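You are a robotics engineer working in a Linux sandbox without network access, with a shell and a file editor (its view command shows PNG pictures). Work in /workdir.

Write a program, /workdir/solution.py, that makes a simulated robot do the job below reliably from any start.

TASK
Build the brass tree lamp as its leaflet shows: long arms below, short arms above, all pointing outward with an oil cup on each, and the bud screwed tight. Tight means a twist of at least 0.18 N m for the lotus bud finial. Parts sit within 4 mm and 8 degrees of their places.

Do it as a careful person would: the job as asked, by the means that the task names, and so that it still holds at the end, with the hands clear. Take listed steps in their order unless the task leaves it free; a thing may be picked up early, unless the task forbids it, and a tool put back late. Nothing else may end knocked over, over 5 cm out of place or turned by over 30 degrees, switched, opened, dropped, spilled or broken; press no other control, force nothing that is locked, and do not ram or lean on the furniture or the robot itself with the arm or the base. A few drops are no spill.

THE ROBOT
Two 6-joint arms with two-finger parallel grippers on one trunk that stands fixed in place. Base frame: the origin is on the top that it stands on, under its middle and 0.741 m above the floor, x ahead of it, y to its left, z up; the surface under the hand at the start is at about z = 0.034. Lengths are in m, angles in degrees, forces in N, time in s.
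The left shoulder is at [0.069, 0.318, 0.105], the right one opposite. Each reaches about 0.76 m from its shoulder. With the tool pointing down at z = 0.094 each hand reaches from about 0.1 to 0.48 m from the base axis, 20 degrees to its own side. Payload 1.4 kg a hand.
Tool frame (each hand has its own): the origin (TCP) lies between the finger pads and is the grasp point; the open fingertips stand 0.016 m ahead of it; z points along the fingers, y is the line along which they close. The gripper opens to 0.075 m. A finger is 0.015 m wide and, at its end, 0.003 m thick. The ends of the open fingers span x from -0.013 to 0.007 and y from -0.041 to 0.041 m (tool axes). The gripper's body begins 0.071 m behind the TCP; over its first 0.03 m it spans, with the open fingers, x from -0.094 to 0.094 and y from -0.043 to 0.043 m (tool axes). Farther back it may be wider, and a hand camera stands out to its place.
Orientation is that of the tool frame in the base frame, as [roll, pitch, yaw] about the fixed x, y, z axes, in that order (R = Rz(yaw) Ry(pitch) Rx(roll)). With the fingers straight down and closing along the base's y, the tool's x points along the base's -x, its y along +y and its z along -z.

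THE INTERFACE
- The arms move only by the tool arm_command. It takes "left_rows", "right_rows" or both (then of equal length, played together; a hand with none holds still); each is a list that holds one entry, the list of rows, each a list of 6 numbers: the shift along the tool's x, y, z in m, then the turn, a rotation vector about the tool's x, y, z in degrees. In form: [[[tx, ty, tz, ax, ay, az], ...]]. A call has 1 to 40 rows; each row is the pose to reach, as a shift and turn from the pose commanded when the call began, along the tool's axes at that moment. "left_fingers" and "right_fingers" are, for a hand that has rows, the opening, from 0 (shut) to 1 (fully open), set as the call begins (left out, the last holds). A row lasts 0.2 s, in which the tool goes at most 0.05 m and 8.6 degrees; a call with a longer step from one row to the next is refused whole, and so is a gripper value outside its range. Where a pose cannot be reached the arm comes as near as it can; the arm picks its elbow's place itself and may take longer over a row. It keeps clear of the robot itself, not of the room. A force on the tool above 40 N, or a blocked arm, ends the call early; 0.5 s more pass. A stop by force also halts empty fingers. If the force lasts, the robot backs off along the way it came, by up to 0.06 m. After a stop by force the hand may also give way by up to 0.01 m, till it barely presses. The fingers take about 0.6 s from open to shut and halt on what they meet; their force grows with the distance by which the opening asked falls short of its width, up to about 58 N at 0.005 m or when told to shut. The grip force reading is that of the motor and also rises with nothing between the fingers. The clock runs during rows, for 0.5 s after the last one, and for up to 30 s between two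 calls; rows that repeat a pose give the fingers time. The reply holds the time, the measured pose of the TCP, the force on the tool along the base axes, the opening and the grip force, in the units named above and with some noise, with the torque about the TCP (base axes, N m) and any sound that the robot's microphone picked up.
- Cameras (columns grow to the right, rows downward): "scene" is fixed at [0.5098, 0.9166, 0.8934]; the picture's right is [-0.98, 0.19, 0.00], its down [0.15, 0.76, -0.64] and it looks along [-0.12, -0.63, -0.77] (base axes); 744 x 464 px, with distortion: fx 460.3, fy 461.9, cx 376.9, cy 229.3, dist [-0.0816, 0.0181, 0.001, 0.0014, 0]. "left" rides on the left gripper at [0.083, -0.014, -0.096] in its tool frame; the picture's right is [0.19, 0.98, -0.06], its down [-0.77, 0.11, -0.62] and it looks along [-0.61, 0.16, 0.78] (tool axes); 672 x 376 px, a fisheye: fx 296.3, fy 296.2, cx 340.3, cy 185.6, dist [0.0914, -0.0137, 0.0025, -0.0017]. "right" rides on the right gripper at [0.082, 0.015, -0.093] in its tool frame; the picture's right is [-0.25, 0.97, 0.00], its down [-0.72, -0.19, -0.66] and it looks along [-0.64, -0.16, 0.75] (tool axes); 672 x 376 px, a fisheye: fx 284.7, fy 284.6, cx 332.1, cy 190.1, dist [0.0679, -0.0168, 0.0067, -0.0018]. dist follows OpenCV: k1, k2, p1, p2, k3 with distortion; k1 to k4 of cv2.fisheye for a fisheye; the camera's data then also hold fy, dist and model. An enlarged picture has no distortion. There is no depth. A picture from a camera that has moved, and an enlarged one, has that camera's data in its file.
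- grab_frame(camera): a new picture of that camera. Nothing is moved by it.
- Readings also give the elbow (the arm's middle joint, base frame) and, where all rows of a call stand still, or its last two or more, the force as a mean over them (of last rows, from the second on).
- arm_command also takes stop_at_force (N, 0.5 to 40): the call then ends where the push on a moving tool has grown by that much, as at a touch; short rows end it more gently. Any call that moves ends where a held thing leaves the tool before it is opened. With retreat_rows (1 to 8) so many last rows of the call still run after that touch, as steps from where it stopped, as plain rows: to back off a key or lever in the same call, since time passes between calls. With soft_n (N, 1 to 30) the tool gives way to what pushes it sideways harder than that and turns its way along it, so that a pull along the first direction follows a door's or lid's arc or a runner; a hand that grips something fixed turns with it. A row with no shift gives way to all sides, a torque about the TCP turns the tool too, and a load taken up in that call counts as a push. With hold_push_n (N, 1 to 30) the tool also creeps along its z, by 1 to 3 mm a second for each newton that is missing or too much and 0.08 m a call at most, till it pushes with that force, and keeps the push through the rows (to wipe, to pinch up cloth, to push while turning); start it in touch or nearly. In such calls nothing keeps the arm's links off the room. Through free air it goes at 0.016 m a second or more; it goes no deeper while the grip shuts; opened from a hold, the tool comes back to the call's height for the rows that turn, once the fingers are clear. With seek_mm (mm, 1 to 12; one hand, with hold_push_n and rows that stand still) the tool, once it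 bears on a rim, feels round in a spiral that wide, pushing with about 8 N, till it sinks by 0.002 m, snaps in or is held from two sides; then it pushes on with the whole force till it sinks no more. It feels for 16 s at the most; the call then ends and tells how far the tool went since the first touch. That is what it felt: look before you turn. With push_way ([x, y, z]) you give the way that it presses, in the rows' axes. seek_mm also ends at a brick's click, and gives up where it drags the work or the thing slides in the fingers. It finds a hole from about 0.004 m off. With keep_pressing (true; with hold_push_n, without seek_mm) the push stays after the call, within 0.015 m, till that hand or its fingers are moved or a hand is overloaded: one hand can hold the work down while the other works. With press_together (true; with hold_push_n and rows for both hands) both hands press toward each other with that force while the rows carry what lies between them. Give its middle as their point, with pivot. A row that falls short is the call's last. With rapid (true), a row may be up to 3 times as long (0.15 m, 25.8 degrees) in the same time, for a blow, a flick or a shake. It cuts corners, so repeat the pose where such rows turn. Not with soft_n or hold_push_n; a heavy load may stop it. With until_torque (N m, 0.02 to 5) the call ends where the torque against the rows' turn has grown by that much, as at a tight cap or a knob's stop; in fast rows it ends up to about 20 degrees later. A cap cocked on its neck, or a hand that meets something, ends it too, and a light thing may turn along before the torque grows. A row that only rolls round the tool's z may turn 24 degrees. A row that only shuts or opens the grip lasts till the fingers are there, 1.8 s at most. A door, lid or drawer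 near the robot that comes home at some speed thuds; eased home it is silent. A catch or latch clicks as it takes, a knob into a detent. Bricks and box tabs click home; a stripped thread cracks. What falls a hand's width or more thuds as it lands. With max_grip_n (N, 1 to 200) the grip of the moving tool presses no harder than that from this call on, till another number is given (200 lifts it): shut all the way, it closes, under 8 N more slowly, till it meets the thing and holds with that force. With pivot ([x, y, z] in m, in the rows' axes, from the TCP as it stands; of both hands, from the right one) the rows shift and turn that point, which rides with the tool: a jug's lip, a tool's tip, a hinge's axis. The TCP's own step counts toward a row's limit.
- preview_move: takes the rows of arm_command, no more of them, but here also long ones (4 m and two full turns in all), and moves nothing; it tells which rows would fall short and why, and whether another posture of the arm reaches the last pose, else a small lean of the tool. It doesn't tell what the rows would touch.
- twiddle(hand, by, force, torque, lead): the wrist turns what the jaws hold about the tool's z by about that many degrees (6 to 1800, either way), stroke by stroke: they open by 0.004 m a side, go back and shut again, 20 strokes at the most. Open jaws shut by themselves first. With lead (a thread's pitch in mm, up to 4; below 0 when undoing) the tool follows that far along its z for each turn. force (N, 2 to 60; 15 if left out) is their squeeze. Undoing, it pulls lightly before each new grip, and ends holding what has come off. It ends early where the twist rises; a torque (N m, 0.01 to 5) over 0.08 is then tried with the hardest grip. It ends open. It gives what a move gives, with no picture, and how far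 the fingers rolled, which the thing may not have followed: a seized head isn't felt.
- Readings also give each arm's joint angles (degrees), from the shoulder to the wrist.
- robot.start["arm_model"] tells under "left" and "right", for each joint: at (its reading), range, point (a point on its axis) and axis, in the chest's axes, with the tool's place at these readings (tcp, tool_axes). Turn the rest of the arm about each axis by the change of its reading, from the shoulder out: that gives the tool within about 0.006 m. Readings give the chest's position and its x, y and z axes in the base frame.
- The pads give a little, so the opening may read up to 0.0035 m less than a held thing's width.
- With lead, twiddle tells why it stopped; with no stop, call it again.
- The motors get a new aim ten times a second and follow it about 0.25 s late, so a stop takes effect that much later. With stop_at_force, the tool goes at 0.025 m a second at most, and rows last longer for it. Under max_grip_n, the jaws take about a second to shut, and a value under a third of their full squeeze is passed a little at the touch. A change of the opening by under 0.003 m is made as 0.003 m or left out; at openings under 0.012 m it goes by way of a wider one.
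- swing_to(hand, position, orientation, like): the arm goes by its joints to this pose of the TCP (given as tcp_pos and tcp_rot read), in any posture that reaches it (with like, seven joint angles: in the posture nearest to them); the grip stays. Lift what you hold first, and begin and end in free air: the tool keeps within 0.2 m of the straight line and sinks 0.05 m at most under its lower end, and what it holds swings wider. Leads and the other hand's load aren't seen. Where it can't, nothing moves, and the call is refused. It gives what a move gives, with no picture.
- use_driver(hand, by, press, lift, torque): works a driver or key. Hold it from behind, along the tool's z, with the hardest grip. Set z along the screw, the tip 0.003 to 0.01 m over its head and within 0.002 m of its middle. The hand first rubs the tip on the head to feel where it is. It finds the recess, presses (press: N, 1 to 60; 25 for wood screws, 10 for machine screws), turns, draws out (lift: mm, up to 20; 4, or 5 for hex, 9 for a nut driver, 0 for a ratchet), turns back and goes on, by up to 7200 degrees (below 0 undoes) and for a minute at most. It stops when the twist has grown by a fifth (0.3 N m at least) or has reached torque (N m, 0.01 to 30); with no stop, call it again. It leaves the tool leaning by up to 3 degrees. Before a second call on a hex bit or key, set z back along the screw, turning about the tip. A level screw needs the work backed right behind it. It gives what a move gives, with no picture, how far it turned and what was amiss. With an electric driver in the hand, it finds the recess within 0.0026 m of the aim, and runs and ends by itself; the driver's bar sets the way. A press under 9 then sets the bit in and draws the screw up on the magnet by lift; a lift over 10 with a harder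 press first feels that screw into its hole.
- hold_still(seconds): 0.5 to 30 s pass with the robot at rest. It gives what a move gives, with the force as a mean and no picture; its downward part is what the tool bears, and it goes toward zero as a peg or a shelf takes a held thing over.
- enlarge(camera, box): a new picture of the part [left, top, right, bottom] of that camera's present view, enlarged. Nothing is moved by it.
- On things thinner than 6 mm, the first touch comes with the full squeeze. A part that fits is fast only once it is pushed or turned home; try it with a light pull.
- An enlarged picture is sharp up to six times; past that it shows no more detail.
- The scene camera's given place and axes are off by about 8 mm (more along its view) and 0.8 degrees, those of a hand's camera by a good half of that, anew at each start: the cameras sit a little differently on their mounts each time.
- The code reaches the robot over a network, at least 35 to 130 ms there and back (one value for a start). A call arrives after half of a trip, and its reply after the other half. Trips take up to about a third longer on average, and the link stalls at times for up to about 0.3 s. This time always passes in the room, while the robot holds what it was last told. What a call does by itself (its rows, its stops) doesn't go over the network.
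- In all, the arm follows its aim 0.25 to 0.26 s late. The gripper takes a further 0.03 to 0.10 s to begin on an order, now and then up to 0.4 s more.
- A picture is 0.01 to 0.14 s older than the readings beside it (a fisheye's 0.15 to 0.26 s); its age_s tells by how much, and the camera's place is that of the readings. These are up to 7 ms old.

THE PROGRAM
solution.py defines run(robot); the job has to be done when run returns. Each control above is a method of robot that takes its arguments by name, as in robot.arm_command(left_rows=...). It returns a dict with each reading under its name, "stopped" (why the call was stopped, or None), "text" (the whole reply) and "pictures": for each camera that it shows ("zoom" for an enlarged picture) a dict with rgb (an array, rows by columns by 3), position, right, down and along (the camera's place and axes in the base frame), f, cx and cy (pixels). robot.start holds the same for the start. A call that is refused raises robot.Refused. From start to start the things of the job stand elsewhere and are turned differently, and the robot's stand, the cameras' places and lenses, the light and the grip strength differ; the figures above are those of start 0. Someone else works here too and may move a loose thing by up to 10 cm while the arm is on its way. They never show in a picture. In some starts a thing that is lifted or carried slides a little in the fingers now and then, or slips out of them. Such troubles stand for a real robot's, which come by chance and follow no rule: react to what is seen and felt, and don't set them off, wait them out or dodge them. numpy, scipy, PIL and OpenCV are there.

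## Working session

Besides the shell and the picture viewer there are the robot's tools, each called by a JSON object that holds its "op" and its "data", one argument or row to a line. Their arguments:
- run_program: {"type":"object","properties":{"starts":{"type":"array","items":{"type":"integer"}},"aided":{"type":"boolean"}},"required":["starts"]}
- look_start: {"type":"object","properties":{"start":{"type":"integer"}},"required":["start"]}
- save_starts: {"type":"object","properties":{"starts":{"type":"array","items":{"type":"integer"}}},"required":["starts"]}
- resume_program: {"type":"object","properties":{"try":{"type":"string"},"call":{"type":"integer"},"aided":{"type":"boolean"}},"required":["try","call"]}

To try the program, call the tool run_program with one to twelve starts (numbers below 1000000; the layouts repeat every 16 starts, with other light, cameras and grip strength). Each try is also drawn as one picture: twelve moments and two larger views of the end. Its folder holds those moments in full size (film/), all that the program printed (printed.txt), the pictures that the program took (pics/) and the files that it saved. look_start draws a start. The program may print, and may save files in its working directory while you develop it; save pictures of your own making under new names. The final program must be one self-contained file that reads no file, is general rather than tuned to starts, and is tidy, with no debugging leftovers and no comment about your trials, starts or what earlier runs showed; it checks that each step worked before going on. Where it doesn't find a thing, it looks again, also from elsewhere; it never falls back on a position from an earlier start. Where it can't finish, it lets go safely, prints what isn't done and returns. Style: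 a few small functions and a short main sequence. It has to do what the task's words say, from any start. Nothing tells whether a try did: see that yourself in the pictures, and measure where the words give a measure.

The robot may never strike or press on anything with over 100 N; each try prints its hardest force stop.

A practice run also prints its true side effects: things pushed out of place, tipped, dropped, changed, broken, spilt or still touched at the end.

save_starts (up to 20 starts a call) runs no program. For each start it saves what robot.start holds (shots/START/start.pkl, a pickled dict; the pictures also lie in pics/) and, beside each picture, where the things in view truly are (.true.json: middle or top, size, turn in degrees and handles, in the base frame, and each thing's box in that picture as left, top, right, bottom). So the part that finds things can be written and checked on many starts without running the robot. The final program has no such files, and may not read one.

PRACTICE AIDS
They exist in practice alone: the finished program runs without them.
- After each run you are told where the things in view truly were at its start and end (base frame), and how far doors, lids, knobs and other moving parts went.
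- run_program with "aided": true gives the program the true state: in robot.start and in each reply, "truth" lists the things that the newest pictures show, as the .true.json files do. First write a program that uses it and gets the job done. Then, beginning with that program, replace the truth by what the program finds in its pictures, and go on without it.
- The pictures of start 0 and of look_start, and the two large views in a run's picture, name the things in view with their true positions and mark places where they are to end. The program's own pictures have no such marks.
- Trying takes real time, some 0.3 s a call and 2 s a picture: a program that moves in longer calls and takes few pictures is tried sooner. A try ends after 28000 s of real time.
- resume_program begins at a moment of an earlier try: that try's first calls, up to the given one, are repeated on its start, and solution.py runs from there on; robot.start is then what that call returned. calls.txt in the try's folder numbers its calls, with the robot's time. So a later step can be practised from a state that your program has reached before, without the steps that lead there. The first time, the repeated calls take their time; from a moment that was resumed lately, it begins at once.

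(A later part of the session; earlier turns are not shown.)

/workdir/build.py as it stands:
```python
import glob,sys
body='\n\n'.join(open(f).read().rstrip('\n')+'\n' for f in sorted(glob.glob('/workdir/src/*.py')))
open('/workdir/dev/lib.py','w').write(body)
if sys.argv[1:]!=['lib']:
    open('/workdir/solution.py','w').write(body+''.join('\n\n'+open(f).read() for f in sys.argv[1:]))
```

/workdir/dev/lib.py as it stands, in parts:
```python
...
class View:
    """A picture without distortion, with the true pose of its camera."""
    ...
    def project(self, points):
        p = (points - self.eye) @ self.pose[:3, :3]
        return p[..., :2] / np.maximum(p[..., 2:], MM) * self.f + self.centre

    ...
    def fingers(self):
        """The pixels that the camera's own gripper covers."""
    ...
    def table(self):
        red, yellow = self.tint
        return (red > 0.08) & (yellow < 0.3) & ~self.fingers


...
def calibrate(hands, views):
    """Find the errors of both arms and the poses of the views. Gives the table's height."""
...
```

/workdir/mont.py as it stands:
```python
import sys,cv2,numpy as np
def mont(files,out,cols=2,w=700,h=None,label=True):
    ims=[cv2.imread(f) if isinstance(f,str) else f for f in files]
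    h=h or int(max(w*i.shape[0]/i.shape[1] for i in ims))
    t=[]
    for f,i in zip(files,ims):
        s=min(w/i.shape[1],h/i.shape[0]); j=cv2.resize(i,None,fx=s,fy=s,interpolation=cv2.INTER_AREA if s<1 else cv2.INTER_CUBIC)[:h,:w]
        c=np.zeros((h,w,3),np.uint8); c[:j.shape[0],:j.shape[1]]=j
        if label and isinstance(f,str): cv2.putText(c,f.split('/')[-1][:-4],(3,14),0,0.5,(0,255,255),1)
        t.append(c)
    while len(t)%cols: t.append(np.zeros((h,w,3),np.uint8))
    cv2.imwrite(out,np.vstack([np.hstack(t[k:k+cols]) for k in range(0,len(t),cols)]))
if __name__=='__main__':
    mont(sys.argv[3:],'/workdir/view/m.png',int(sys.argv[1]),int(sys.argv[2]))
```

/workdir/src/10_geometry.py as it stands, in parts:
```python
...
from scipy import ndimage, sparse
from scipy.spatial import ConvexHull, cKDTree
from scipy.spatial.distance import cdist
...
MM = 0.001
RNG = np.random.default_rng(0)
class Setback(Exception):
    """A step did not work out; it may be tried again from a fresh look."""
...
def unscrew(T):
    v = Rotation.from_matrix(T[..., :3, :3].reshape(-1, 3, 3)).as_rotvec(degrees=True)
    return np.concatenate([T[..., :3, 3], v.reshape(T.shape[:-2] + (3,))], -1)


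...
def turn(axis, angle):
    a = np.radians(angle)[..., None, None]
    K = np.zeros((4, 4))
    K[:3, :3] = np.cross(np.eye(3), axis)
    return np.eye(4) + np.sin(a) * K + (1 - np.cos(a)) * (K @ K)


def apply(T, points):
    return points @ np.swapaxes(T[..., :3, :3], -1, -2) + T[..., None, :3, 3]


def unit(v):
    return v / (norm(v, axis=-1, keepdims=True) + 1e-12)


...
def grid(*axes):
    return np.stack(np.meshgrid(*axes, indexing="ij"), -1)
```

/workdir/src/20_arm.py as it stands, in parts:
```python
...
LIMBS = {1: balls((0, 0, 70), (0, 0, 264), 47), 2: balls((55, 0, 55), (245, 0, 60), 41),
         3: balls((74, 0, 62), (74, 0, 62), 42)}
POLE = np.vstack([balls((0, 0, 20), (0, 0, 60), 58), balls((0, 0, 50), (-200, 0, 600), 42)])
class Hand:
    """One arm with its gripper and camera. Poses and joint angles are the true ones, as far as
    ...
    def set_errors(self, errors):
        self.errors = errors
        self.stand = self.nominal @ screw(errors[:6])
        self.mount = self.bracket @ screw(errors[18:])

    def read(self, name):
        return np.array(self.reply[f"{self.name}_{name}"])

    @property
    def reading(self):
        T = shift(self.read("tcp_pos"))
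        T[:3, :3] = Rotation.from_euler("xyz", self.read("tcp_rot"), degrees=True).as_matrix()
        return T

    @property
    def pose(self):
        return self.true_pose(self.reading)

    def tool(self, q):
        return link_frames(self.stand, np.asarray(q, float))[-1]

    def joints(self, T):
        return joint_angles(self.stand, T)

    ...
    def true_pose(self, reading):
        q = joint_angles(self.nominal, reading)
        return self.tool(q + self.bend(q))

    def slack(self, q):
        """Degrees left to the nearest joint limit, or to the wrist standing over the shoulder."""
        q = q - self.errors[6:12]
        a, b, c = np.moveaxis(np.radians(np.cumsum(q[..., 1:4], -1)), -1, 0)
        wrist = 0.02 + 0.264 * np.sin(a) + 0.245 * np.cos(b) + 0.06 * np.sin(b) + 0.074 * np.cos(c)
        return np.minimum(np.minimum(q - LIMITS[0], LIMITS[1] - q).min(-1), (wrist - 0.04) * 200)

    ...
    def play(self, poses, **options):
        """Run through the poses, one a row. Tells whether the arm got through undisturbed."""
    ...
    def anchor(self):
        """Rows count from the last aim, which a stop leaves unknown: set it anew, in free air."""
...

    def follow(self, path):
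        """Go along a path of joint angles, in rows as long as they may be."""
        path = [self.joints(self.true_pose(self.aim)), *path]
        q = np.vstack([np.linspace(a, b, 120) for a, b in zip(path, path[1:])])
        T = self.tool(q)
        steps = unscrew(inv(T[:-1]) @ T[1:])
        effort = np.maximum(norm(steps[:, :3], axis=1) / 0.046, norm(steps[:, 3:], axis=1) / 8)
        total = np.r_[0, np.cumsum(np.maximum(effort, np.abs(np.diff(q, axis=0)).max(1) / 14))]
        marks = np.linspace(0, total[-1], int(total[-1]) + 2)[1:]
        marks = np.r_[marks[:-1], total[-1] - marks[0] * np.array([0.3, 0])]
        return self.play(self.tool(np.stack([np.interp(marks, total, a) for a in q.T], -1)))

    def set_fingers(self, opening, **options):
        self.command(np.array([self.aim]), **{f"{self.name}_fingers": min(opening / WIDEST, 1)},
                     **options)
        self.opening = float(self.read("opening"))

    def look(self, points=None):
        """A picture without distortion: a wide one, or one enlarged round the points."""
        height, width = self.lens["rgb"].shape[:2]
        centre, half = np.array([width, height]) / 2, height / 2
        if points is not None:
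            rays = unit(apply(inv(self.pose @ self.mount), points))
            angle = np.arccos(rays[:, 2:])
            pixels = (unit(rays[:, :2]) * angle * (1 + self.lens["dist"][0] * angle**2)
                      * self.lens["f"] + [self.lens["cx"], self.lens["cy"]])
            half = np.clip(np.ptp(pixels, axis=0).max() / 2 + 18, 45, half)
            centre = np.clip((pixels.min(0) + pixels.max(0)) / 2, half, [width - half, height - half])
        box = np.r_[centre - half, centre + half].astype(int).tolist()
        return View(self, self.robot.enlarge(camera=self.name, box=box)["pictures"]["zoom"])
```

View /workdir/view/m.png

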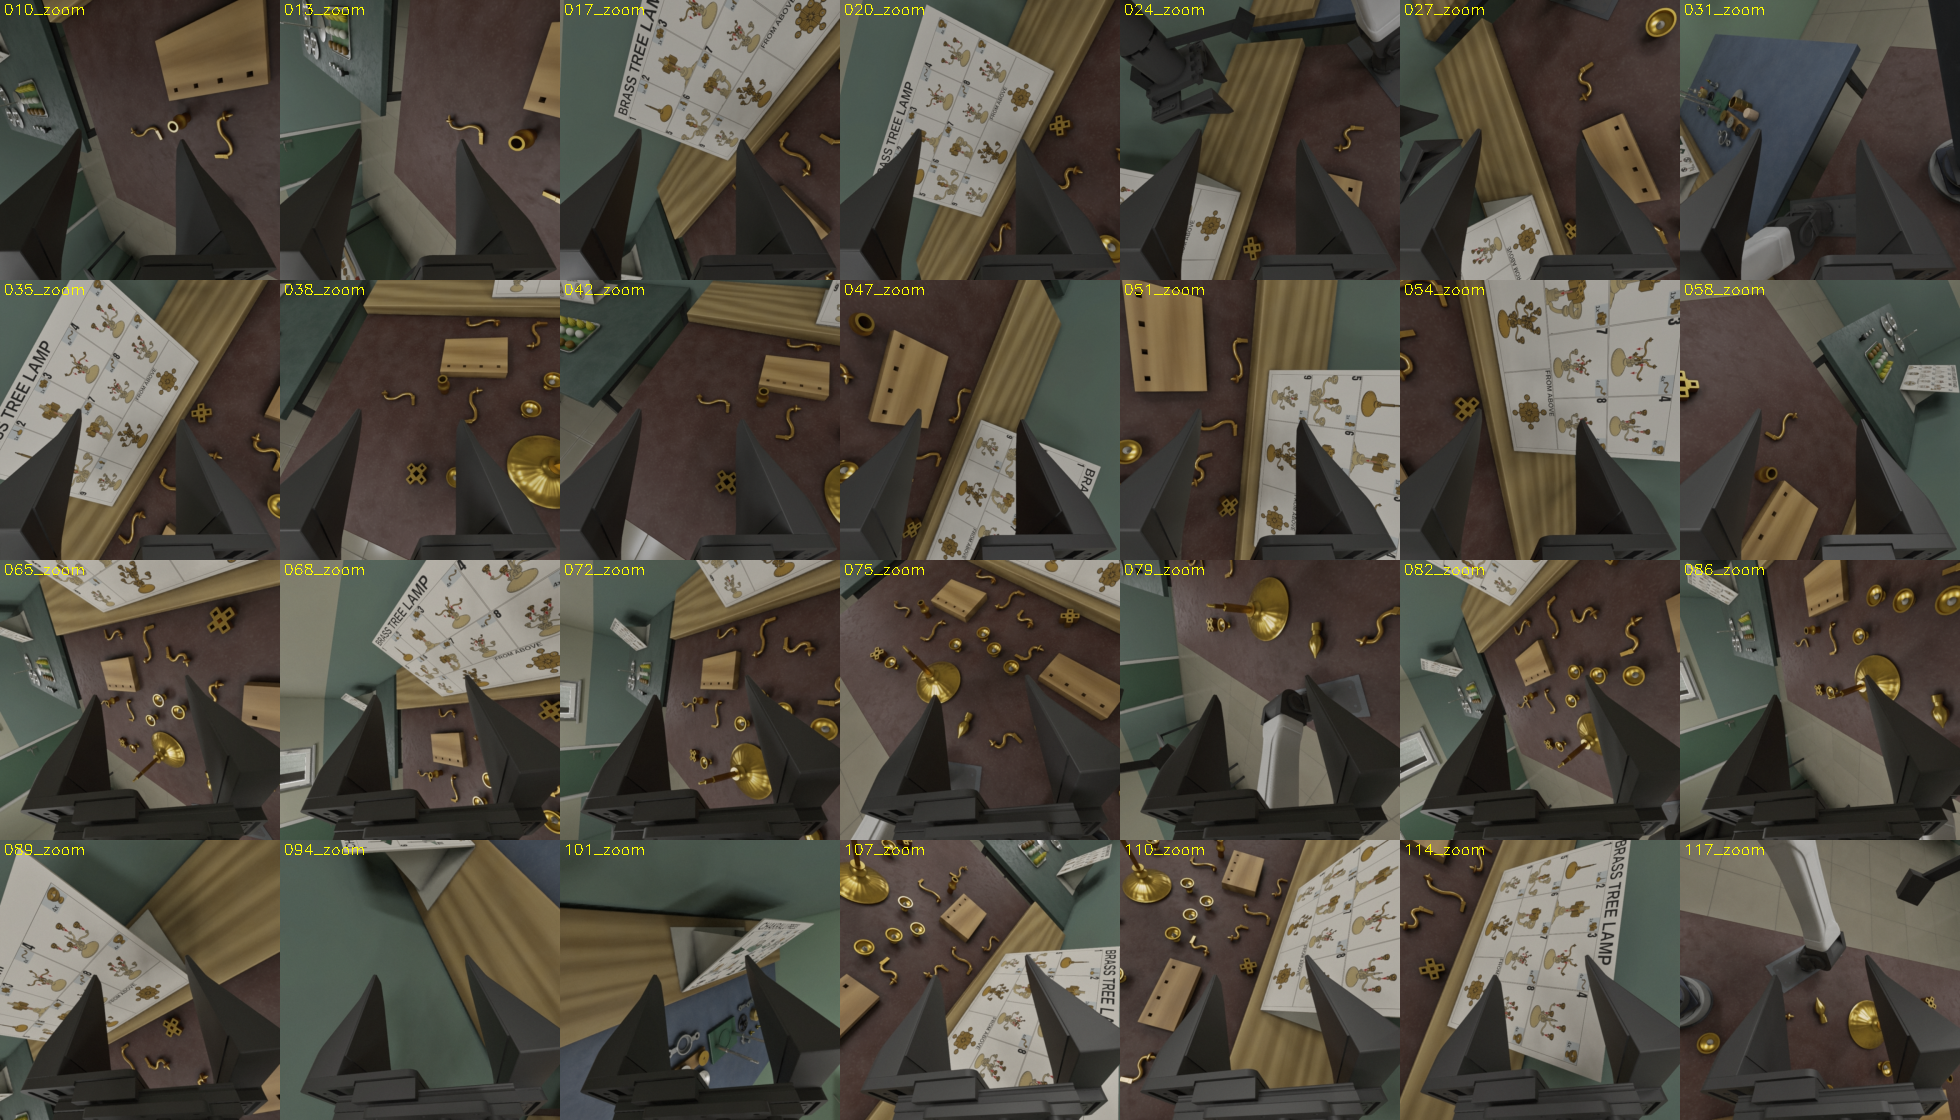

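```bash
cd /workdir && cat runs/009_start0/pics/010_zoom.json; echo; cat runs/009_start0/pics/000_left.json; echo; grep -v '^$' runs/009_start0/printed.txt | grep -v moved | head -40; grep enlarge runs/005_start12/calls.txt | head -5; for f in $(ls runs/005_start12/pics/*zoom.json | head -4); do cat $f; echo; done
```

```text
{"position": [0.5486, 0.2284, 0.3473], "right": [-0.5533, -0.4445, -0.7045], "down": [-0.8129, 0.4726, 0.3403], "along": [0.1817, 0.7609, -0.6228], "f": 416.8, "cx": 345.6, "cy": 330.4, "age_s": 0.247}
{"position": [0.1039, 0.6112, 0.1965], "right": [-0.1901, 0.98, 0.0601], "down": [0.7784, 0.1131, 0.6175], "along": [0.5983, 0.1642, -0.7843], "f": 296.3, "cx": 340.3, "cy": 185.6, "fy": 296.2, "dist": [0.0914, -0.0137, 0.0025, -0.0017], "model": "fisheye", "age_s": 0.22}
left 100 [[  61.    4.    2.   50.  -57.  -96.]
 [ -47.   24.  -36.   72.  -35.  -64.]
 [   3.   15.  -19.   48.   17. -104.]
 [ -44.    5.   -4.   30.  -38. -111.]
 [ -20.   25.  -32.   57.   25.  112.]
 [  -6.   31.  -45.   60.  -53.  -88.]
 [  -2.   18.  -12.   47.   64.   92.]
 [ -79.   26.  -28.   73.  -64.  -52.]
 [  -7.    3.    0.   24.  -50.  -87.]
 [  64.   14.   -5.   37.  -60. -111.]
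 [ -45.   21.  -22.   45.   25.  101.]
 [  -4.   21.  -32.   56.   17.  105.]
 [   9.   22.  -20.   33.   28. -114.]
 [  -5.   14.  -19.   31.  -32.  -88.]]
right 94 [[  96.   30.  -33.   80.  -59. -110.]
 [  -1.    8.   -5.   51.   53.  107.]
 [  62.   26.  -35.   70.   52.   85.]
 [  79.   41.  -64.   73.  -38.  -80.]
 [  44.   15.  -18.   50.  -12. -105.]
 [  97.   31.  -41.   70.  -37.  -76.]
 [ -58.    6.   -3.   45.  -53.  -97.]
 [  12.   23.  -25.   45.   53.   98.]
 [  68.   24.  -19.   31.  -49. -104.]
 [  37.   32.  -41.   82.  -46.  -83.]
 [  66.   30.  -43.   70.  -38.  -71.]
 [ -96.   15.  -23.   42.    3.  102.]
 [  11.   33.  -50.   57.   23.  103.]
 [  45.   19.  -26.   37.  -41. -109.]]
seen [102  93  88  34  62  59  25  30  25  19  18   7   4]
time 81.86156249046326
5 6.3 s enlarge
6 6.5 s enlarge
8 9.0 s enlarge
9 9.2 s enlarge
11 11.7 s enlarge
{"position": [0.3006, -0.1694, 0.3997], "right": [0.3489, -0.0094, 0.9372], "down": [0.669, -0.6978, -0.256], "along": [0.6564, 0.7162, -0.2372], "f": 563.6, "cx": 367.4, "cy": 641.8, "age_s": 0.226}
{"position": [0.3006, -0.1694, 0.3997], "right": [0.3489, -0.0094, 0.9372], "down": [0.669, -0.6978, -0.256], "along": [0.6564, 0.7162, -0.2372], "f": 1617.3, "cx": 383.9, "cy": 1253.5, "age_s": 0.222}
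{"position": [0.3006, -0.1694, 0.3997], "right": [0.3489, -0.0094, 0.9372], "down": [0.669, -0.6978, -0.256], "along": [0.6564, 0.7163, -0.2372], "f": 563.6, "cx": 367.4, "cy": 641.8, "age_s": 0.236}
{"position": [0.3006, -0.1694, 0.3997], "right": [0.3489, -0.0094, 0.9372], "down": [0.669, -0.6978, -0.256], "along": [0.6564, 0.7163, -0.2372], "f": 1617.3, "cx": 383.9, "cy": 1253.5, "age_s": 0.222}
```

```bash
cd /workdir && python3 - <<'E'
import re
p='src/10_geometry.py';s=open(p).read()
s=s.replace("from scipy.spatial import ConvexHull","from scipy.sparse.csgraph import dijkstra\nfrom scipy.spatial import ConvexHull")
open(p,'w').write(s)
p='src/20_arm.py';s=open(p).read()
a=s.index("    def follow(self, path):");b=s.index("    def set_fingers")
s=s[:a]+'''    def sweep(self, goal):
        """Turn all joints evenly to the goal, in rows as long as they may be, and ease in."""
        q = np.linspace(self.joints(self.true_pose(self.aim)), goal, 200)
        steps = unscrew(inv(self.tool(q[:-1])) @ self.tool(q[1:]))
        effort = np.maximum(norm(steps[:, :3], axis=1) / 0.046, norm(steps[:, 3:], axis=1) / 8)
        total = np.r_[0, np.cumsum(np.maximum(effort, np.abs(q[1] - q[0]).max() / 14))]
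        marks = np.linspace(0, total[-1], int(total[-1]) + 2)[1:]
        marks = np.r_[marks[:-1], total[-1] - marks[0] * np.array([0.3, 0, 0])]
        return self.play(self.tool(np.stack([np.interp(marks, total, a) for a in q.T], -1)))

'''+s[b:]
s=s.replace('''    def tool(self, q):''','''    @property
    def q(self):
        return self.joints(self.pose)

    def tool(self, q):''')
open(p,'w').write(s)
E
cat > src/60_room.py <<'E'
# ---------------------------------------------------------------- the room, and ways through it

SHELF_TOP, LEAFLET_FOOT, LEAFLET_LEAN, WALL = 0.038, 0.025, np.radians(30), 0.225
TALLEST = 0.21


class Room:
    """What is known of the table, the shelf with the leaflet behind it, the things and the hands."""

    def __init__(self, robot):
        self.robot = robot
        self.hands = [Hand(robot, "left"), Hand(robot, "right")]
        self.height = 0.0
        self.ahead, self.edge = X, np.inf
        self.things = []

    def other(self, hand):
        return self.hands[hand is self.hands[0]]

    def shelf_gap(self, points):
        """Distance to the shelf, to the leaflet's plane and to the wall."""
        past, up = points @ self.ahead - self.edge, points[..., 2] - self.height - SHELF_TOP
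        leaflet = up * np.sin(LEAFLET_LEAN) - (past - LEAFLET_FOOT) * np.cos(LEAFLET_LEAN)
        return np.minimum(np.maximum(-past, np.minimum(up, leaflet)), WALL - past)


class Space:
    """The room as one arm meets it now. Until the things are known it keeps above the tallest."""

    def __init__(self, room, hand):
        self.room, self.hand, other = room, hand, room.other(hand)
        self.floor = room.height + (0 if room.things else TALLEST)
        self.robot = np.vstack([other.body(other.q, other.opening), other.base, POLE])
        self.robot_tree = cKDTree(self.robot[:, :3])

    def gap(self, q):
        """The least distance from the arm to anything else, for each set of joint angles."""
        body = self.hand.body(q, self.hand.opening)
        centres, radii = body[..., :3], body[..., 3]
        far, nearest = self.robot_tree.query(centres, 3)
        gaps = np.minimum((far - self.robot[nearest, 3]).min(-1) - 0.02, self.room.shelf_gap(centres))
        front = np.s_[:, :-len(np.vstack(list(LIMBS.values())))]
        gaps[front] = np.minimum(gaps[front], centres[front][..., 2] - self.floor)
        return np.where(self.hand.slack(q) > 0, (gaps - radii).min(-1), -1)

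    def route(self, goal):
        """Joint angles to pass on the way to the goal: the shortest free way in a random net."""
        ends = np.array([self.hand.q, goal])
        margin = min(0.015, self.gap(ends).min() - MM)

        def free(a, b):
            return self.gap(np.linspace(a, b, int(np.abs(a - b).max() / 2) + 3)).min() > margin

        if free(*ends):
            return [goal]
        raised = ends * [1, 0.5, 0.5, 0.5, 0.5, 1] + [0, -18, -5, 25, 0, 0]
        nodes = np.vstack([raised, *[RNG.normal(q, s, (30, 6)) for q in (*ends, *raised) for s in (8, 25)]])
        nodes = np.vstack([ends, nodes[self.gap(nodes) > margin]])
        lengths = cdist(*[nodes * [1, 1, 1, 0.7, 0.5, 0.3]] * 2) + 20
        checked = set()
        for _ in range(600):
            before, path = dijkstra(lengths, indices=1, return_predecessors=True)[1], [0]
            while before[path[-1]] >= 0:
                path.append(before[path[-1]])
            if len(path) == 1:
                break
            for i, j in zip(path, path[1:]):
                if (i, j) not in checked and not free(nodes[i], nodes[j]):
                    lengths[i, j] = lengths[j, i] = 0
                    break
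                checked.add((i, j))
            else:
                return nodes[path[1:]]
        raise Setback(f"the {self.hand.name} arm finds no free way")


def travel(room, hand, goal):
    hand.anchor()
    for q in Space(room, hand).route(goal):
        if not hand.sweep(q):
            raise Setback(f"the {hand.name} arm was stopped on its way")
E
cat > src/70_survey.py <<'E'
# ---------------------------------------------------------------- the first look round

PARKED = np.array([0, -45, 0, 62, 0, 0])


def find_shelf(room):
    """The shelf's front is the longest line where the table meets something yellow."""
    height, width = room.robot.start["pictures"]["scene"]["rgb"].shape[:2]
    view = View(None, room.robot.enlarge(camera="scene", box=[0, 0, width, height])["pictures"]["zoom"])
    image = cv2.GaussianBlur(view.rgb.astype(np.float32), (0, 0), 1)
    points = grid(np.arange(0.2, 0.8, 0.005), np.arange(-0.9, 0.9, 0.01), [0])[:, :, 0]
    lines = []
    for angle in range(-70, 71):
        pixels = view.project(apply(turn(Z, angle), points)).astype(np.float32)
        red, green, blue = cv2.split(cv2.blur(cv2.remap(image, pixels, None, cv2.INTER_LINEAR), (1, 5)))
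        step = np.clip((red - blue)[6:] - (red - blue)[:-6], 0, 40) * (red > 1.1 * green)[:-6]
        lines.append((step.sum(1).max(), angle, points[step.sum(1).argmax(), 0, 0]))
    _, angle, room.edge = max(lines)
    room.ahead = turn(Z, angle)[:3, 0]


def table_cells(room):
    cells = grid(np.arange(-0.1, 0.95, 0.04), np.arange(-0.8, 0.8, 0.04), [room.height]).reshape(-1, 3)
    past = cells @ room.ahead - room.edge
    reach = cdist(cells, [hand.stand[:3, 3] for hand in room.hands]).min(1)
    return cells[(past < 0.02) & (past > -0.6) & (reach < 0.82)]


def scan(room, hand, cells, seen, count):
    """Pictures of the table from unlike postures, chosen for the cells that were seen least."""
    q = RNG.uniform([-100, -55, -65, 0, -70, -112], [100, 65, 60, 84, 70, 112], (60000, 6))
    cameras = hand.tool(q) @ hand.mount
    q = q[(cameras[:, 2, 2] < -0.35) & (np.abs(cameras[:, 2, 3] - 0.34) < 0.07)][:4000]
    q = q[Space(room, hand).gap(q) > 0.02]
    cameras = hand.tool(q) @ hand.mount
    x, y, z = np.moveaxis(apply(inv(cameras), cells), -1, 0)
    distance = np.sqrt(x * x + y * y + z * z)
    steep = (cameras[:, 2, 3:] / distance - 0.5).clip(0, 0.3) * (y > -0.7 * z) * (y < 0.2 * z)
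    cover = np.stack([steep * (np.abs(np.arctan2(x, z) - side) < 0.58) for side in (-0.4, 0, 0.4)], 1)
    picks = []
    for _ in range(count):
        unlike = cdist(q, [hand.q, *(pick for pick, _ in picks)]).min(1).clip(0, 60)
        i, side = np.unravel_index((cover @ 0.5**seen * unlike[:, None]).argmax(), cover.shape[:2])
        picks.append((q[i], cells[cover[i, side] > 0]))
        seen += cover[i, side] / 0.3
    views = []
    while picks:
        goal, points = picks.pop(np.argmin([np.abs(pick - hand.q).sum() for pick, _ in picks]))
        travel(room, hand, goal)
        views.append(hand.look(points))
    travel(room, hand, PARKED)
    return views


def survey(room):
    for hand in room.hands:
        hand.anchor()
        hand.sweep(hand.q + [0, -12, -12, 10, 0, 0])
        hand.sweep([hand.q[0], *PARKED[1:]])
    cells = table_cells(room)
    seen = np.zeros(len(cells))
    return [view for hand in room.hands for view in scan(room, hand, cells, seen, 15)]
E
cat > dev/main_survey.py <<'E'
import time,pickle
def dump(room,views,name):
    pickle.dump((room.robot.start,[(v.hand.name,v.picture,v.opening) for v in views],room.ahead,room.edge),open(name,'wb'))
_init=View.__init__
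def init(self,hand,picture): _init(self,hand,picture);self.picture=picture
View.__init__=init
def run(robot):
    np.set_printoptions(precision=2,suppress=True,linewidth=200)
    t0=time.time();room=Room(robot);find_shelf(room)
    try: views=survey(room)
    except Setback:
        print([h.reply['text'] for h in room.hands]);raise
    dump(room,views,'survey.pkl')
    print('time',time.time()-t0,time.process_time())
E
python3 build.py dev/main_survey.py && cd dev && python3 - <<'E'
from lib import *
import pickle,time
class R: pass
r=R();r.start=pickle.load(open('../shots/0/start.pkl','rb'))
_,_,ah,ed=pickle.load(open('../runs/009_start0/survey.pkl','rb'))
room=Room(r);room.ahead,room.edge=ah,ed
h=room.hands[0]
q = RNG.uniform([-100, -55, -65, 0, -70, -112], [100, 65, 60, 84, 70, 112], (60000, 6))
t=time.time();cameras = h.tool(q) @ h.mount;print(time.time()-t)
q = q[(cameras[:, 2, 2] < -0.35) & (np.abs(cameras[:, 2, 3] - 0.34) < 0.07)];print(len(q))
t=time.time();g=Space(room,h).gap(q[:4000]);print(time.time()-t,(g>0.02).sum())
for h in room.hands: print(Space(room,h).gap(np.array([PARKED*1.])), h.tool(PARKED)[:3,3])
E
```

```text
0.1400742530822754
3278
0.4473683834075928 921
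[-1.] [0.24107424 0.3        0.39500943]
[-1.] [ 0.24107424 -0.3         0.39500943]
```

```bash
cd /workdir && ls src && sed -i 's/^PARKED = .*/PARKED = np.array([0, -42, 0, 62, 0, 0])/' src/70_survey.py && python3 build.py dev/main_survey.py && cd dev && python3 - <<'E'
from lib import *
import pickle,time
class R: pass
r=R();r.start=pickle.load(open('../shots/0/start.pkl','rb'))
_,_,ah,ed=pickle.load(open('../runs/009_start0/survey.pkl','rb'))
room=Room(r);room.ahead,room.edge=ah,ed
for h in room.hands: print(Space(room,h).gap(np.array([PARKED*1.+[a,0,0,0,0,0] for a in (-40,-20,0,20,40)])), h.tool(PARKED)[:3,3],h.slack(PARKED))
E
```

```text
10_geometry.py
20_arm.py
30_view.py
40_calibrate.py
60_room.py
70_survey.py
[0.10512799 0.10512799 0.10512799 0.10512799 0.092873  ] [0.25603142 0.3        0.38618201] 2.9618839439697493
[0.092873   0.10408483 0.10408483 0.10408483 0.10408483] [ 0.25603142 -0.3         0.38618201] 2.9618839439697493
```

{"op": "run_program", "data": {
  "starts": [0,6],
  "aided": true
}}

```text
start 0: the program ran to its end; ended at 124 s after 75 calls; force stops 0; side effects: none; picture: runs/010_start0/film.png
truly, at the start (base frame, m): lamp foot middle [0.319, 0.349, 0.085], turned 19.0 degrees; large cross middle [0.415, 0.595, 0.009], turned 20.0 degrees; long lamp arm middle [0.628, 0.572, 0.006], turned 69.0 degrees; oil cup middle [0.475, 0.224, 0.014], turned -151.0 degrees; long lamp arm middle [0.616, 0.156, 0.006], turned 148.0 degrees; oil cup middle [0.417, 0.186, 0.014], turned -111.0 degrees; long lamp arm middle [0.745, 0.245, 0.006], turned -116.0 degrees; oil cup middle [0.373, 0.519, 0.014], turned -30.0 degrees; long lamp arm middle [0.513, 0.407, 0.006], turned -26.0 degrees; oil cup middle [0.437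, 0.307, 0.014], turned 30.0 degrees; small cross middle [0.526, -0.016, 0.009], turned 84.0 degrees; short lamp arm middle [0.536, 0.101, 0.006], turned -119.0 degrees; oil cup middle [0.358, 0.135, 0.014], turned 150.0 degrees; short lamp arm middle [0.417, 0.088, 0.006], turned -34.0 degrees; oil cup middle [0.207, 0.055, 0.014], turned -95.0 degrees; short lamp arm middle [0.218, -0.166, 0.006], turned 58.0 degrees
truly, at the end (base frame, m): lamp foot middle [0.319, 0.349, 0.085], turned 19.0 degrees; large cross middle [0.415, 0.595, 0.009], turned 20.0 degrees; long lamp arm middle [0.628, 0.572, 0.006], turned 69.0 degrees; oil cup middle [0.475, 0.224, 0.014], turned -151.0 degrees; long lamp arm middle [0.616, 0.156, 0.006], turned 148.0 degrees; oil cup middle [0.417, 0.186, 0.014], turned -111.0 degrees; long lamp arm middle [0.745, 0.245, 0.006], turned -116.0 degrees; oil cup middle [0.373, 0.519, 0.014], turned -30.0 degrees; long lamp arm middle [0.513, 0.407, 0.006], turned -26.0 degrees; oil cup middle [0.437, 0.307, 0.014], turned 30.0 degrees; small cross middle [0.526, -0.016, 0.009], turned 84.0 degrees; short lamp arm middle [0.536, 0.101, 0.006], turned -119.0 degrees; oil cup middle [0.358, 0.135, 0.014], turned 150.0 degrees; short lamp arm middle [0.417, 0.088, 0.006], turned -34.0 degrees; oil cup middle [0.207, 0.055, 0.014], turned -95.0 degrees; short lamp arm middle [0.218, -0.166, 0.006], turned 58.0 degrees
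time 80.36553072929382 3.550687639

start 6: the program ran to its end; ended at 131 s after 78 calls; force stops 0; side effects: none; picture: runs/010_start6/film.png
truly, at the start (base frame, m): lamp foot middle [0.257, 0.356, 0.085], turned 64.0 degrees; large cross middle [0.472, 0.185, 0.004], turned -3.0 degrees; long lamp arm middle [0.514, 0.472, 0.001], turned -81.0 degrees; oil cup middle [0.56, 0.334, 0.009], turned 103.0 degrees; long lamp arm middle [0.824, 0.425, 0.001], turned -100.0 degrees; oil cup middle [0.41, 0.221, 0.009], turned -64.0 degrees; long lamp arm middle [0.581, 0.249, 0.024], turned -23.0 degrees; oil cup middle [0.575, 0.565, 0.009], turned 162.0 degrees; long lamp arm middle [0.547, 0.065, 0.001], turned -58.0 degrees; oil cup middle [0.743, 0.464, 0.009], turned -140.0 degrees; small cross middle [0.368, 0.455, 0.004], turned -130.0 degrees; short lamp arm middle [0.212, 0.19, 0.001], turned 174.0 degrees; oil cup middle [0.395, 0.068, 0.009], turned -39.0 degrees; short lamp arm middle [0.412, -0.107, 0.001], turned 113.0 degrees; oil cup middle [0.151, 0.241, 0.009], turned -114.0 degrees; short lamp arm middle [0.169, -0.025, 0.001], turned -130.0 degrees
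truly, at the end (base frame, m): lamp foot middle [0.257, 0.356, 0.085], turned 64.0 degrees; large cross middle [0.472, 0.185, 0.004], turned -3.0 degrees; long lamp arm middle [0.514, 0.472, 0.001], turned -81.0 degrees; oil cup middle [0.56, 0.334, 0.009], turned 103.0 degrees; long lamp arm middle [0.824, 0.425, 0.001], turned -100.0 degrees; oil cup middle [0.41, 0.221, 0.009], turned -64.0 degrees; long lamp arm middle [0.581, 0.249, 0.024], turned -23.0 degrees; oil cup middle [0.575, 0.565, 0.009], turned 162.0 degrees; long lamp arm middle [0.547, 0.065, 0.001], turned -58.0 degrees; oil cup middle [0.743, 0.464, 0.009], turned -140.0 degrees; small cross middle [0.368, 0.455, 0.004], turned -130.0 degrees; short lamp arm middle [0.212, 0.19, 0.001], turned 174.0 degrees; oil cup middle [0.395, 0.068, 0.009], turned -39.0 degrees; short lamp arm middle [0.412, -0.107, 0.001], turned 113.0 degrees; oil cup middle [0.151, 0.241, 0.009], turned -114.0 degrees; short lamp arm middle [0.169, -0.025, 0.001], turned -130.0 degrees
time 86.90229821205139 3.888910793
```

```bash
cd /workdir && python3 mont.py 8 240 $(ls runs/010_start6/pics/*zoom*.png | tail -30); ls runs/010_start6/pics | head -12 | tr '\n' ' '; python3 -c "
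import pickle
s=pickle.load(open('/workdir/runs/010_start6/survey.pkl','rb'))
print(s[0]['truth'][:3]);print(s[1][3][1].keys())"
```

```text
000_left.json 000_left.png 000_right.json 000_right.png 000_scene.json 000_scene.png 001_zoom.json 001_zoom.png 011_zoom.json 011_zoom.png 013_zoom.json 013_zoom.png [{'name': 'lamp foot', 'centre': [0.257, 0.356, 0.085], 'size': [0.151, 0.151, 0.186], 'yaw': 64.0, 'tilt': 0, 'foot_top_z': [-0.007, 0.178]}, {'name': 'large cross', 'centre': [0.472, 0.185, 0.004], 'size': [0.055, 0.055, 0.022], 'yaw': -3.0, 'tilt': 0, 'foot_top_z': [-0.007, 0.015]}, {'name': 'long lamp arm', 'centre': [0.514, 0.472, 0.001], 'size': [0.105, 0.021, 0.062], 'yaw': -81.0, 'tilt': 86, 'foot_top_z': [-0.014, 0.015]}]
dict_keys(['position', 'right', 'down', 'along', 'f', 'cx', 'cy', 'age_s', 'rgb'])
```

View /workdir/view/m.png

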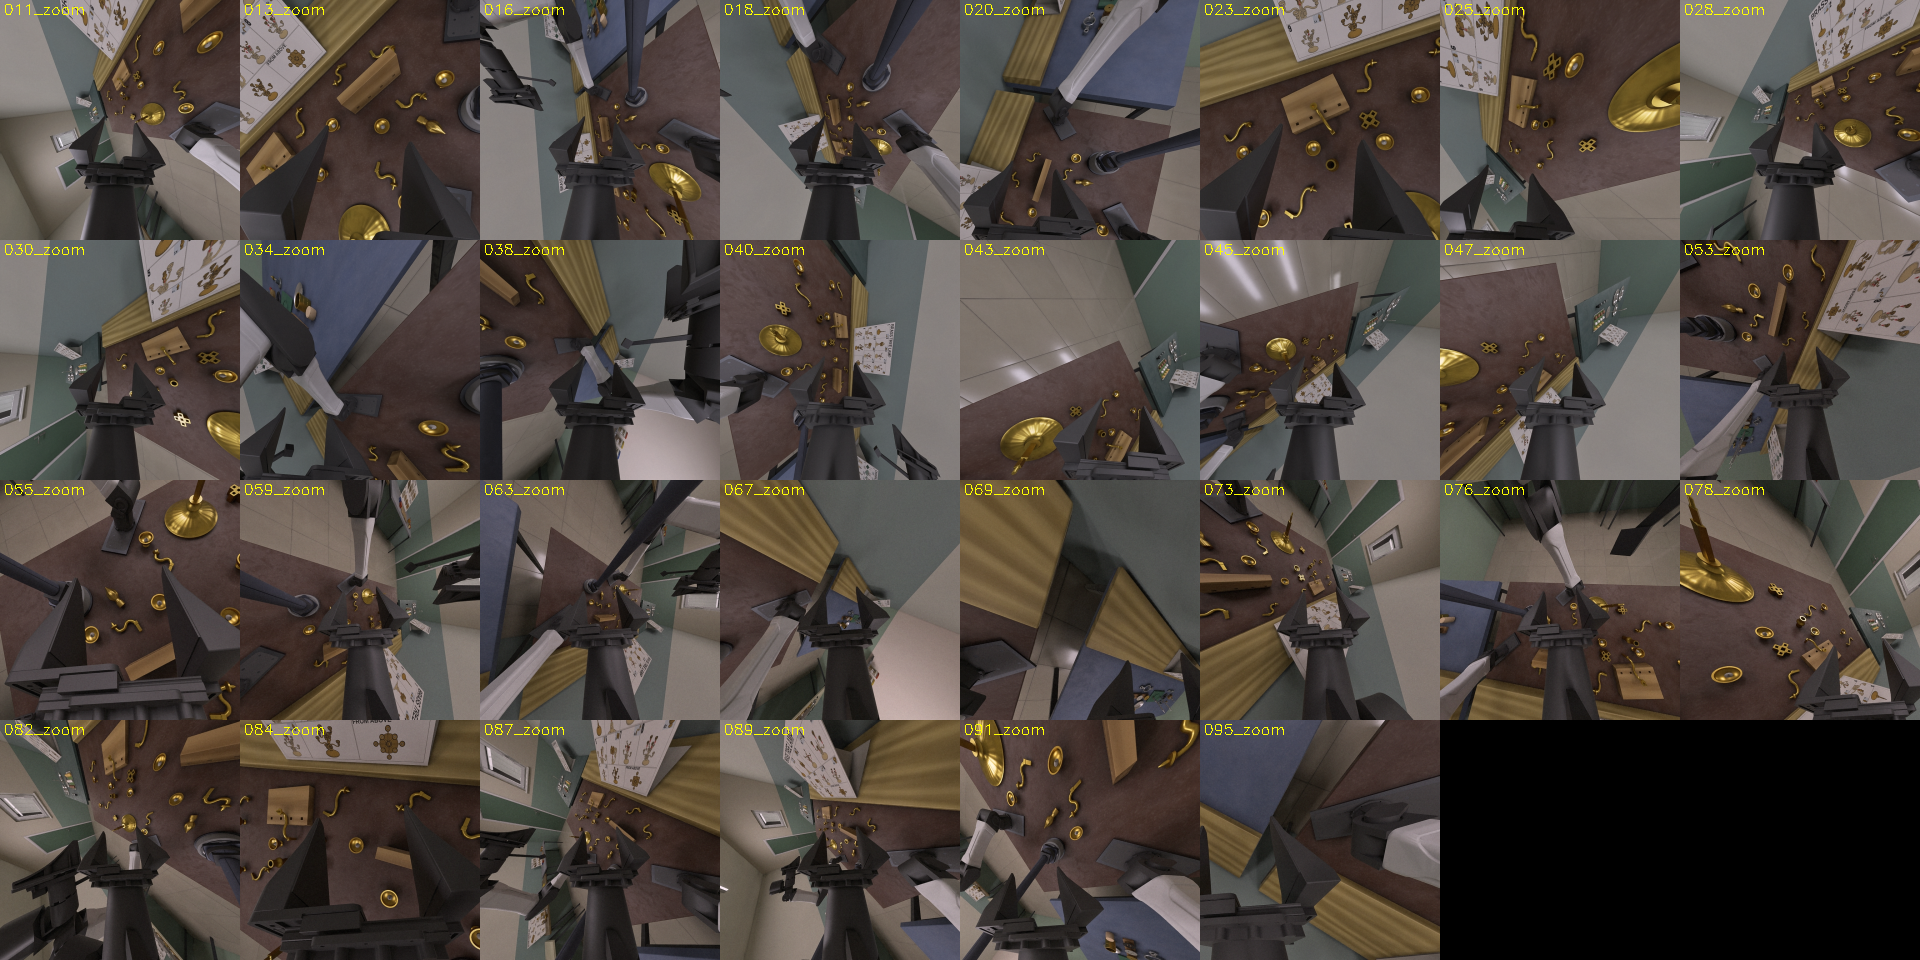

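```bash
cd /workdir && python3 - <<'E'
p='src/20_arm.py';s=open(p).read()
a=s.index("    def look(self")
s=s[:a]+'''    def enlarge(self, box):
        return self.robot.enlarge(camera=self.name, box=[int(v) for v in box])["pictures"]["zoom"]

    def look(self, points):
        """A picture enlarged round the points."""
        height, width = self.lens["rgb"].shape[:2]
        rays = unit(apply(inv(self.pose @ self.mount), points))
        angle = np.arccos(rays[:, 2:])
        pixels = (unit(rays[:, :2]) * angle * (1 + self.lens["dist"][0] * angle**2)
                  * self.lens["f"] + [self.lens["cx"], self.lens["cy"]])
        half = np.clip(np.ptp(pixels, axis=0).max() / 2 + 18, 45, 150)
        centre = np.clip((pixels.min(0) + pixels.max(0)) / 2, half, [width - half, height - half])
        return View(self, self.enlarge([*centre - half, *centre + half]))

    def look_round(self):
        """All that the camera sees beyond the fingers, pieced together from enlarged pictures."""
        wide = dict(rgb=np.zeros((600, 1400, 3), np.uint8), f=480, cx=700, cy=460)
        for left in (50, 382, 216):
            tile = self.enlarge([left, 0, left + 240, 240])
            k = wide["f"] / tile["f"]
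            M = np.array([[k, 0, wide["cx"] - k * tile["cx"]], [0, k, wide["cy"] - k * tile["cy"]]])
            cv2.warpAffine(tile["rgb"], M, (1400, 600), wide["rgb"], borderMode=cv2.BORDER_TRANSPARENT)
        return View(self, {**tile, **wide})
'''
open(p,'w').write(s)
p='src/70_survey.py';s=open(p).read()
a=s.index("    steep = (");b=s.index("    travel(room, hand, PARKED)")
s=s[:a]+'''    cover = (cameras[:, 2, 3:] / distance - 0.5).clip(0, 0.3) / 0.3
    cover *= (y > -0.7 * z) & (y < 0.1 * z) & (np.abs(x) < 1.3 * z)
    goals, views = [], []
    for _ in range(count):
        best = (cover @ 0.5**seen * cdist(q, [hand.q, *goals]).min(1).clip(0, 60)).argmax()
        goals.append(q[best])
        seen += cover[best]
    while goals:
        travel(room, hand, goals.pop(np.abs(goals - hand.q).sum(1).argmin()))
        views.append(hand.look_round())
'''+s[b:]
s=s.replace("seen, 15)","seen, 13)").replace("-0.35) &","-0.3) &")
open(p,'w').write(s)
p='dev/main_survey.py';s=open(p).read()
s=s.replace("def run(robot):","""TRUTH={}
_enl=Hand.enlarge
def enl(self,box):
    r=self.robot.enlarge(camera=self.name, box=[int(v) for v in box])
    for t in r.get('truth',[]): TRUTH[t['name'],tuple(np.round(t['centre'],2))]=t
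    return r['pictures']['zoom']
Hand.enlarge=enl
def run(robot):""").replace("room.ahead,room.edge),","room.ahead,room.edge,list(TRUTH.values())),").replace("time.process_time()","time.process_time(),len(TRUTH)")
open(p,'w').write(s)
E
python3 build.py dev/main_survey.py; rm -rf runs/009* runs/010*
```

```text
(no output)
```

{"op": "run_program", "data": {
  "starts": [6,12],
  "aided": true
}}

```text
start 6: the program ran to its end; ended at 122 s after 120 calls; force stops 0; side effects: none; picture: runs/011_start6/film.png
truly, at the start (base frame, m): lamp foot middle [0.257, 0.356, 0.085], turned 64.0 degrees; large cross middle [0.472, 0.185, 0.004], turned -3.0 degrees; long lamp arm middle [0.514, 0.472, 0.001], turned -81.0 degrees; oil cup middle [0.56, 0.334, 0.009], turned 103.0 degrees; long lamp arm middle [0.824, 0.425, 0.001], turned -100.0 degrees; oil cup middle [0.41, 0.221, 0.009], turned -64.0 degrees; long lamp arm middle [0.581, 0.249, 0.024], turned -23.0 degrees; oil cup middle [0.575, 0.565, 0.009], turned 162.0 degrees; long lamp arm middle [0.547, 0.065, 0.001], turned -58.0 degrees; oil cup middle [0.743, 0.464, 0.009], turned -140.0 degrees; small cross middle [0.368, 0.455, 0.004], turned -130.0 degrees; short lamp arm middle [0.212, 0.19, 0.001], turned 174.0 degrees; oil cup middle [0.395, 0.068, 0.009], turned -39.0 degrees; short lamp arm middle [0.412, -0.107, 0.001], turned 113.0 degrees; oil cup middle [0.151, 0.241, 0.009], turned -114.0 degrees; short lamp arm middle [0.169, -0.025, 0.001], turned -130.0 degrees
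truly, at the end (base frame, m): lamp foot middle [0.257, 0.356, 0.085], turned 64.0 degrees; large cross middle [0.472, 0.185, 0.004], turned -3.0 degrees; long lamp arm middle [0.514, 0.472, 0.001], turned -81.0 degrees; oil cup middle [0.56, 0.334, 0.009], turned 103.0 degrees; long lamp arm middle [0.824, 0.425, 0.001], turned -100.0 degrees; oil cup middle [0.41, 0.221, 0.009], turned -64.0 degrees; long lamp arm middle [0.581, 0.249, 0.024], turned -23.0 degrees; oil cup middle [0.575, 0.565, 0.009], turned 162.0 degrees; long lamp arm middle [0.547, 0.065, 0.001], turned -58.0 degrees; oil cup middle [0.743, 0.464, 0.009], turned -140.0 degrees; small cross middle [0.368, 0.455, 0.004], turned -130.0 degrees; short lamp arm middle [0.212, 0.19, 0.001], turned 174.0 degrees; oil cup middle [0.395, 0.068, 0.009], turned -39.0 degrees; short lamp arm middle [0.412, -0.107, 0.001], turned 113.0 degrees; oil cup middle [0.151, 0.241, 0.009], turned -114.0 degrees; short lamp arm middle [0.169, -0.025, 0.001], turned -130.0 degrees
time 97.69995999336243 4.46839295 16

start 12: the program ran to its end; ended at 115 s after 120 calls; force stops 0; side effects: none; picture: runs/011_start12/film.png
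truly, at the start (base frame, m): lamp foot middle [0.364, -0.12, 0.081], turned -91.0 degrees; large cross middle [0.202, -0.001, 0.002], turned 71.0 degrees; long lamp arm middle [0.332, 0.089, -0.001], turned 124.0 degrees; oil cup middle [0.255, -0.293, 0.007], turned 46.0 degrees; long lamp arm middle [0.271, 0.218, -0.001], turned 16.0 degrees; oil cup middle [0.25, 0.068, 0.007], turned 64.0 degrees; long lamp arm middle [0.349, 0.017, -0.001], turned 17.0 degrees; oil cup middle [0.025, 0.152, 0.007], turned -152.0 degrees; long lamp arm middle [0.519, -0.079, -0.001], turned 115.0 degrees; oil cup middle [0.129, 0.064, 0.007], turned -118.0 degrees; small cross middle [0.153, -0.153, 0.002], turned -99.0 degrees; short lamp arm middle [0.227, -0.107, 0.0], turned 155.0 degrees; oil cup middle [0.329, -0.304, 0.007], turned 108.0 degrees; short lamp arm middle [0.303, -0.387, 0.0], turned 112.0 degrees; oil cup middle [0.488, -0.198, 0.007], turned 150.0 degrees; short lamp arm middle [0.178, -0.424, 0.0], turned 47.0 degrees
truly, at the end (base frame, m): lamp foot middle [0.364, -0.12, 0.081], turned -91.0 degrees; large cross middle [0.202, -0.001, 0.002], turned 71.0 degrees; long lamp arm middle [0.332, 0.089, -0.001], turned 124.0 degrees; oil cup middle [0.255, -0.293, 0.007], turned 46.0 degrees; long lamp arm middle [0.271, 0.218, -0.001], turned 16.0 degrees; oil cup middle [0.25, 0.068, 0.007], turned 64.0 degrees; long lamp arm middle [0.349, 0.017, -0.001], turned 17.0 degrees; oil cup middle [0.025, 0.152, 0.007], turned -152.0 degrees; long lamp arm middle [0.519, -0.079, -0.001], turned 115.0 degrees; oil cup middle [0.129, 0.064, 0.007], turned -118.0 degrees; small cross middle [0.153, -0.153, 0.002], turned -99.0 degrees; short lamp arm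 middle [0.227, -0.107, 0.0], turned 155.0 degrees; oil cup middle [0.329, -0.304, 0.007], turned 108.0 degrees; short lamp arm middle [0.303, -0.387, 0.0], turned 112.0 degrees; oil cup middle [0.488, -0.198, 0.007], turned 150.0 degrees; short lamp arm middle [0.178, -0.424, 0.0], turned 47.0 degrees
time 94.10442614555359 5.420351816 16
```

```bash
cd /workdir && cat > dev/off.py <<'E'
import sys,pickle,time,glob
sys.path[:0]=['/workdir/dev','/workdir']
import lib
from lib import *
from mont import mont
np.set_printoptions(precision=2,suppress=True,linewidth=200)
class Fake: pass
def load_survey(path):
    start,pics,ahead,edge,truth=pickle.load(open(path,'rb'))
    r=Fake();r.start=start;room=Room(r);room.ahead,room.edge=ahead,edge
    hands={h.name:h for h in room.hands};views=[]
    for n,p,o in pics:
        hands[n].opening=o;views.append(View(hands[n],p))
    return room,views,start.get('truth')
def show(ims,cols,w): mont([np.ascontiguousarray(i[...,::-1]) if i.ndim==3 else cv2.cvtColor(i,cv2.COLOR_GRAY2BGR) for i in ims],'/workdir/view/m.png',cols,w)
E
cd dev && python3 - <<'E'
from off import *
room,views,truth=load_survey('../runs/011_start6/survey.pkl')
ims=[]
for v in views[::2][:12]:
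    im=v.rgb.copy();e=cv2.morphologyEx(v.table.astype(np.uint8),cv2.MORPH_GRADIENT,np.ones((3,3)))>0;im[e]=(0,255,0)
    e=cv2.morphologyEx(v.fingers.astype(np.uint8),cv2.MORPH_GRADIENT,np.ones((3,3)))>0;im[e]=(255,0,0);ims.append(im)
show(ims,3,660)
t=time.time();h=calibrate(room.hands,views);print(time.time()-t,h*1000,truth[0]['foot_top_z'])
for hand in room.hands: print(hand.errors*np.r_[[1e3]*3,[1]*15,[1e3]*3,1,1,1])
E
```

```text
9.07751989364624 -7.0155476624834225 [-0.007, 0.178]
[-0.05  1.14  1.37  0.   -0.84 -0.   -0.52  0.07  0.62 -0.58 -0.38  1.01  0.    0.04  0.05  0.27  0.58  0.   -4.14  0.61 -2.19  0.14  0.1   0.26]
[ 0.05 -1.12 -1.38  0.02 -0.77 -0.   -0.93 -0.37  0.35  1.53  0.57  2.39 -0.    0.06  0.05  0.21  0.6   0.   -1.41 -0.64  3.26 -0.32  0.1   0.26]
```

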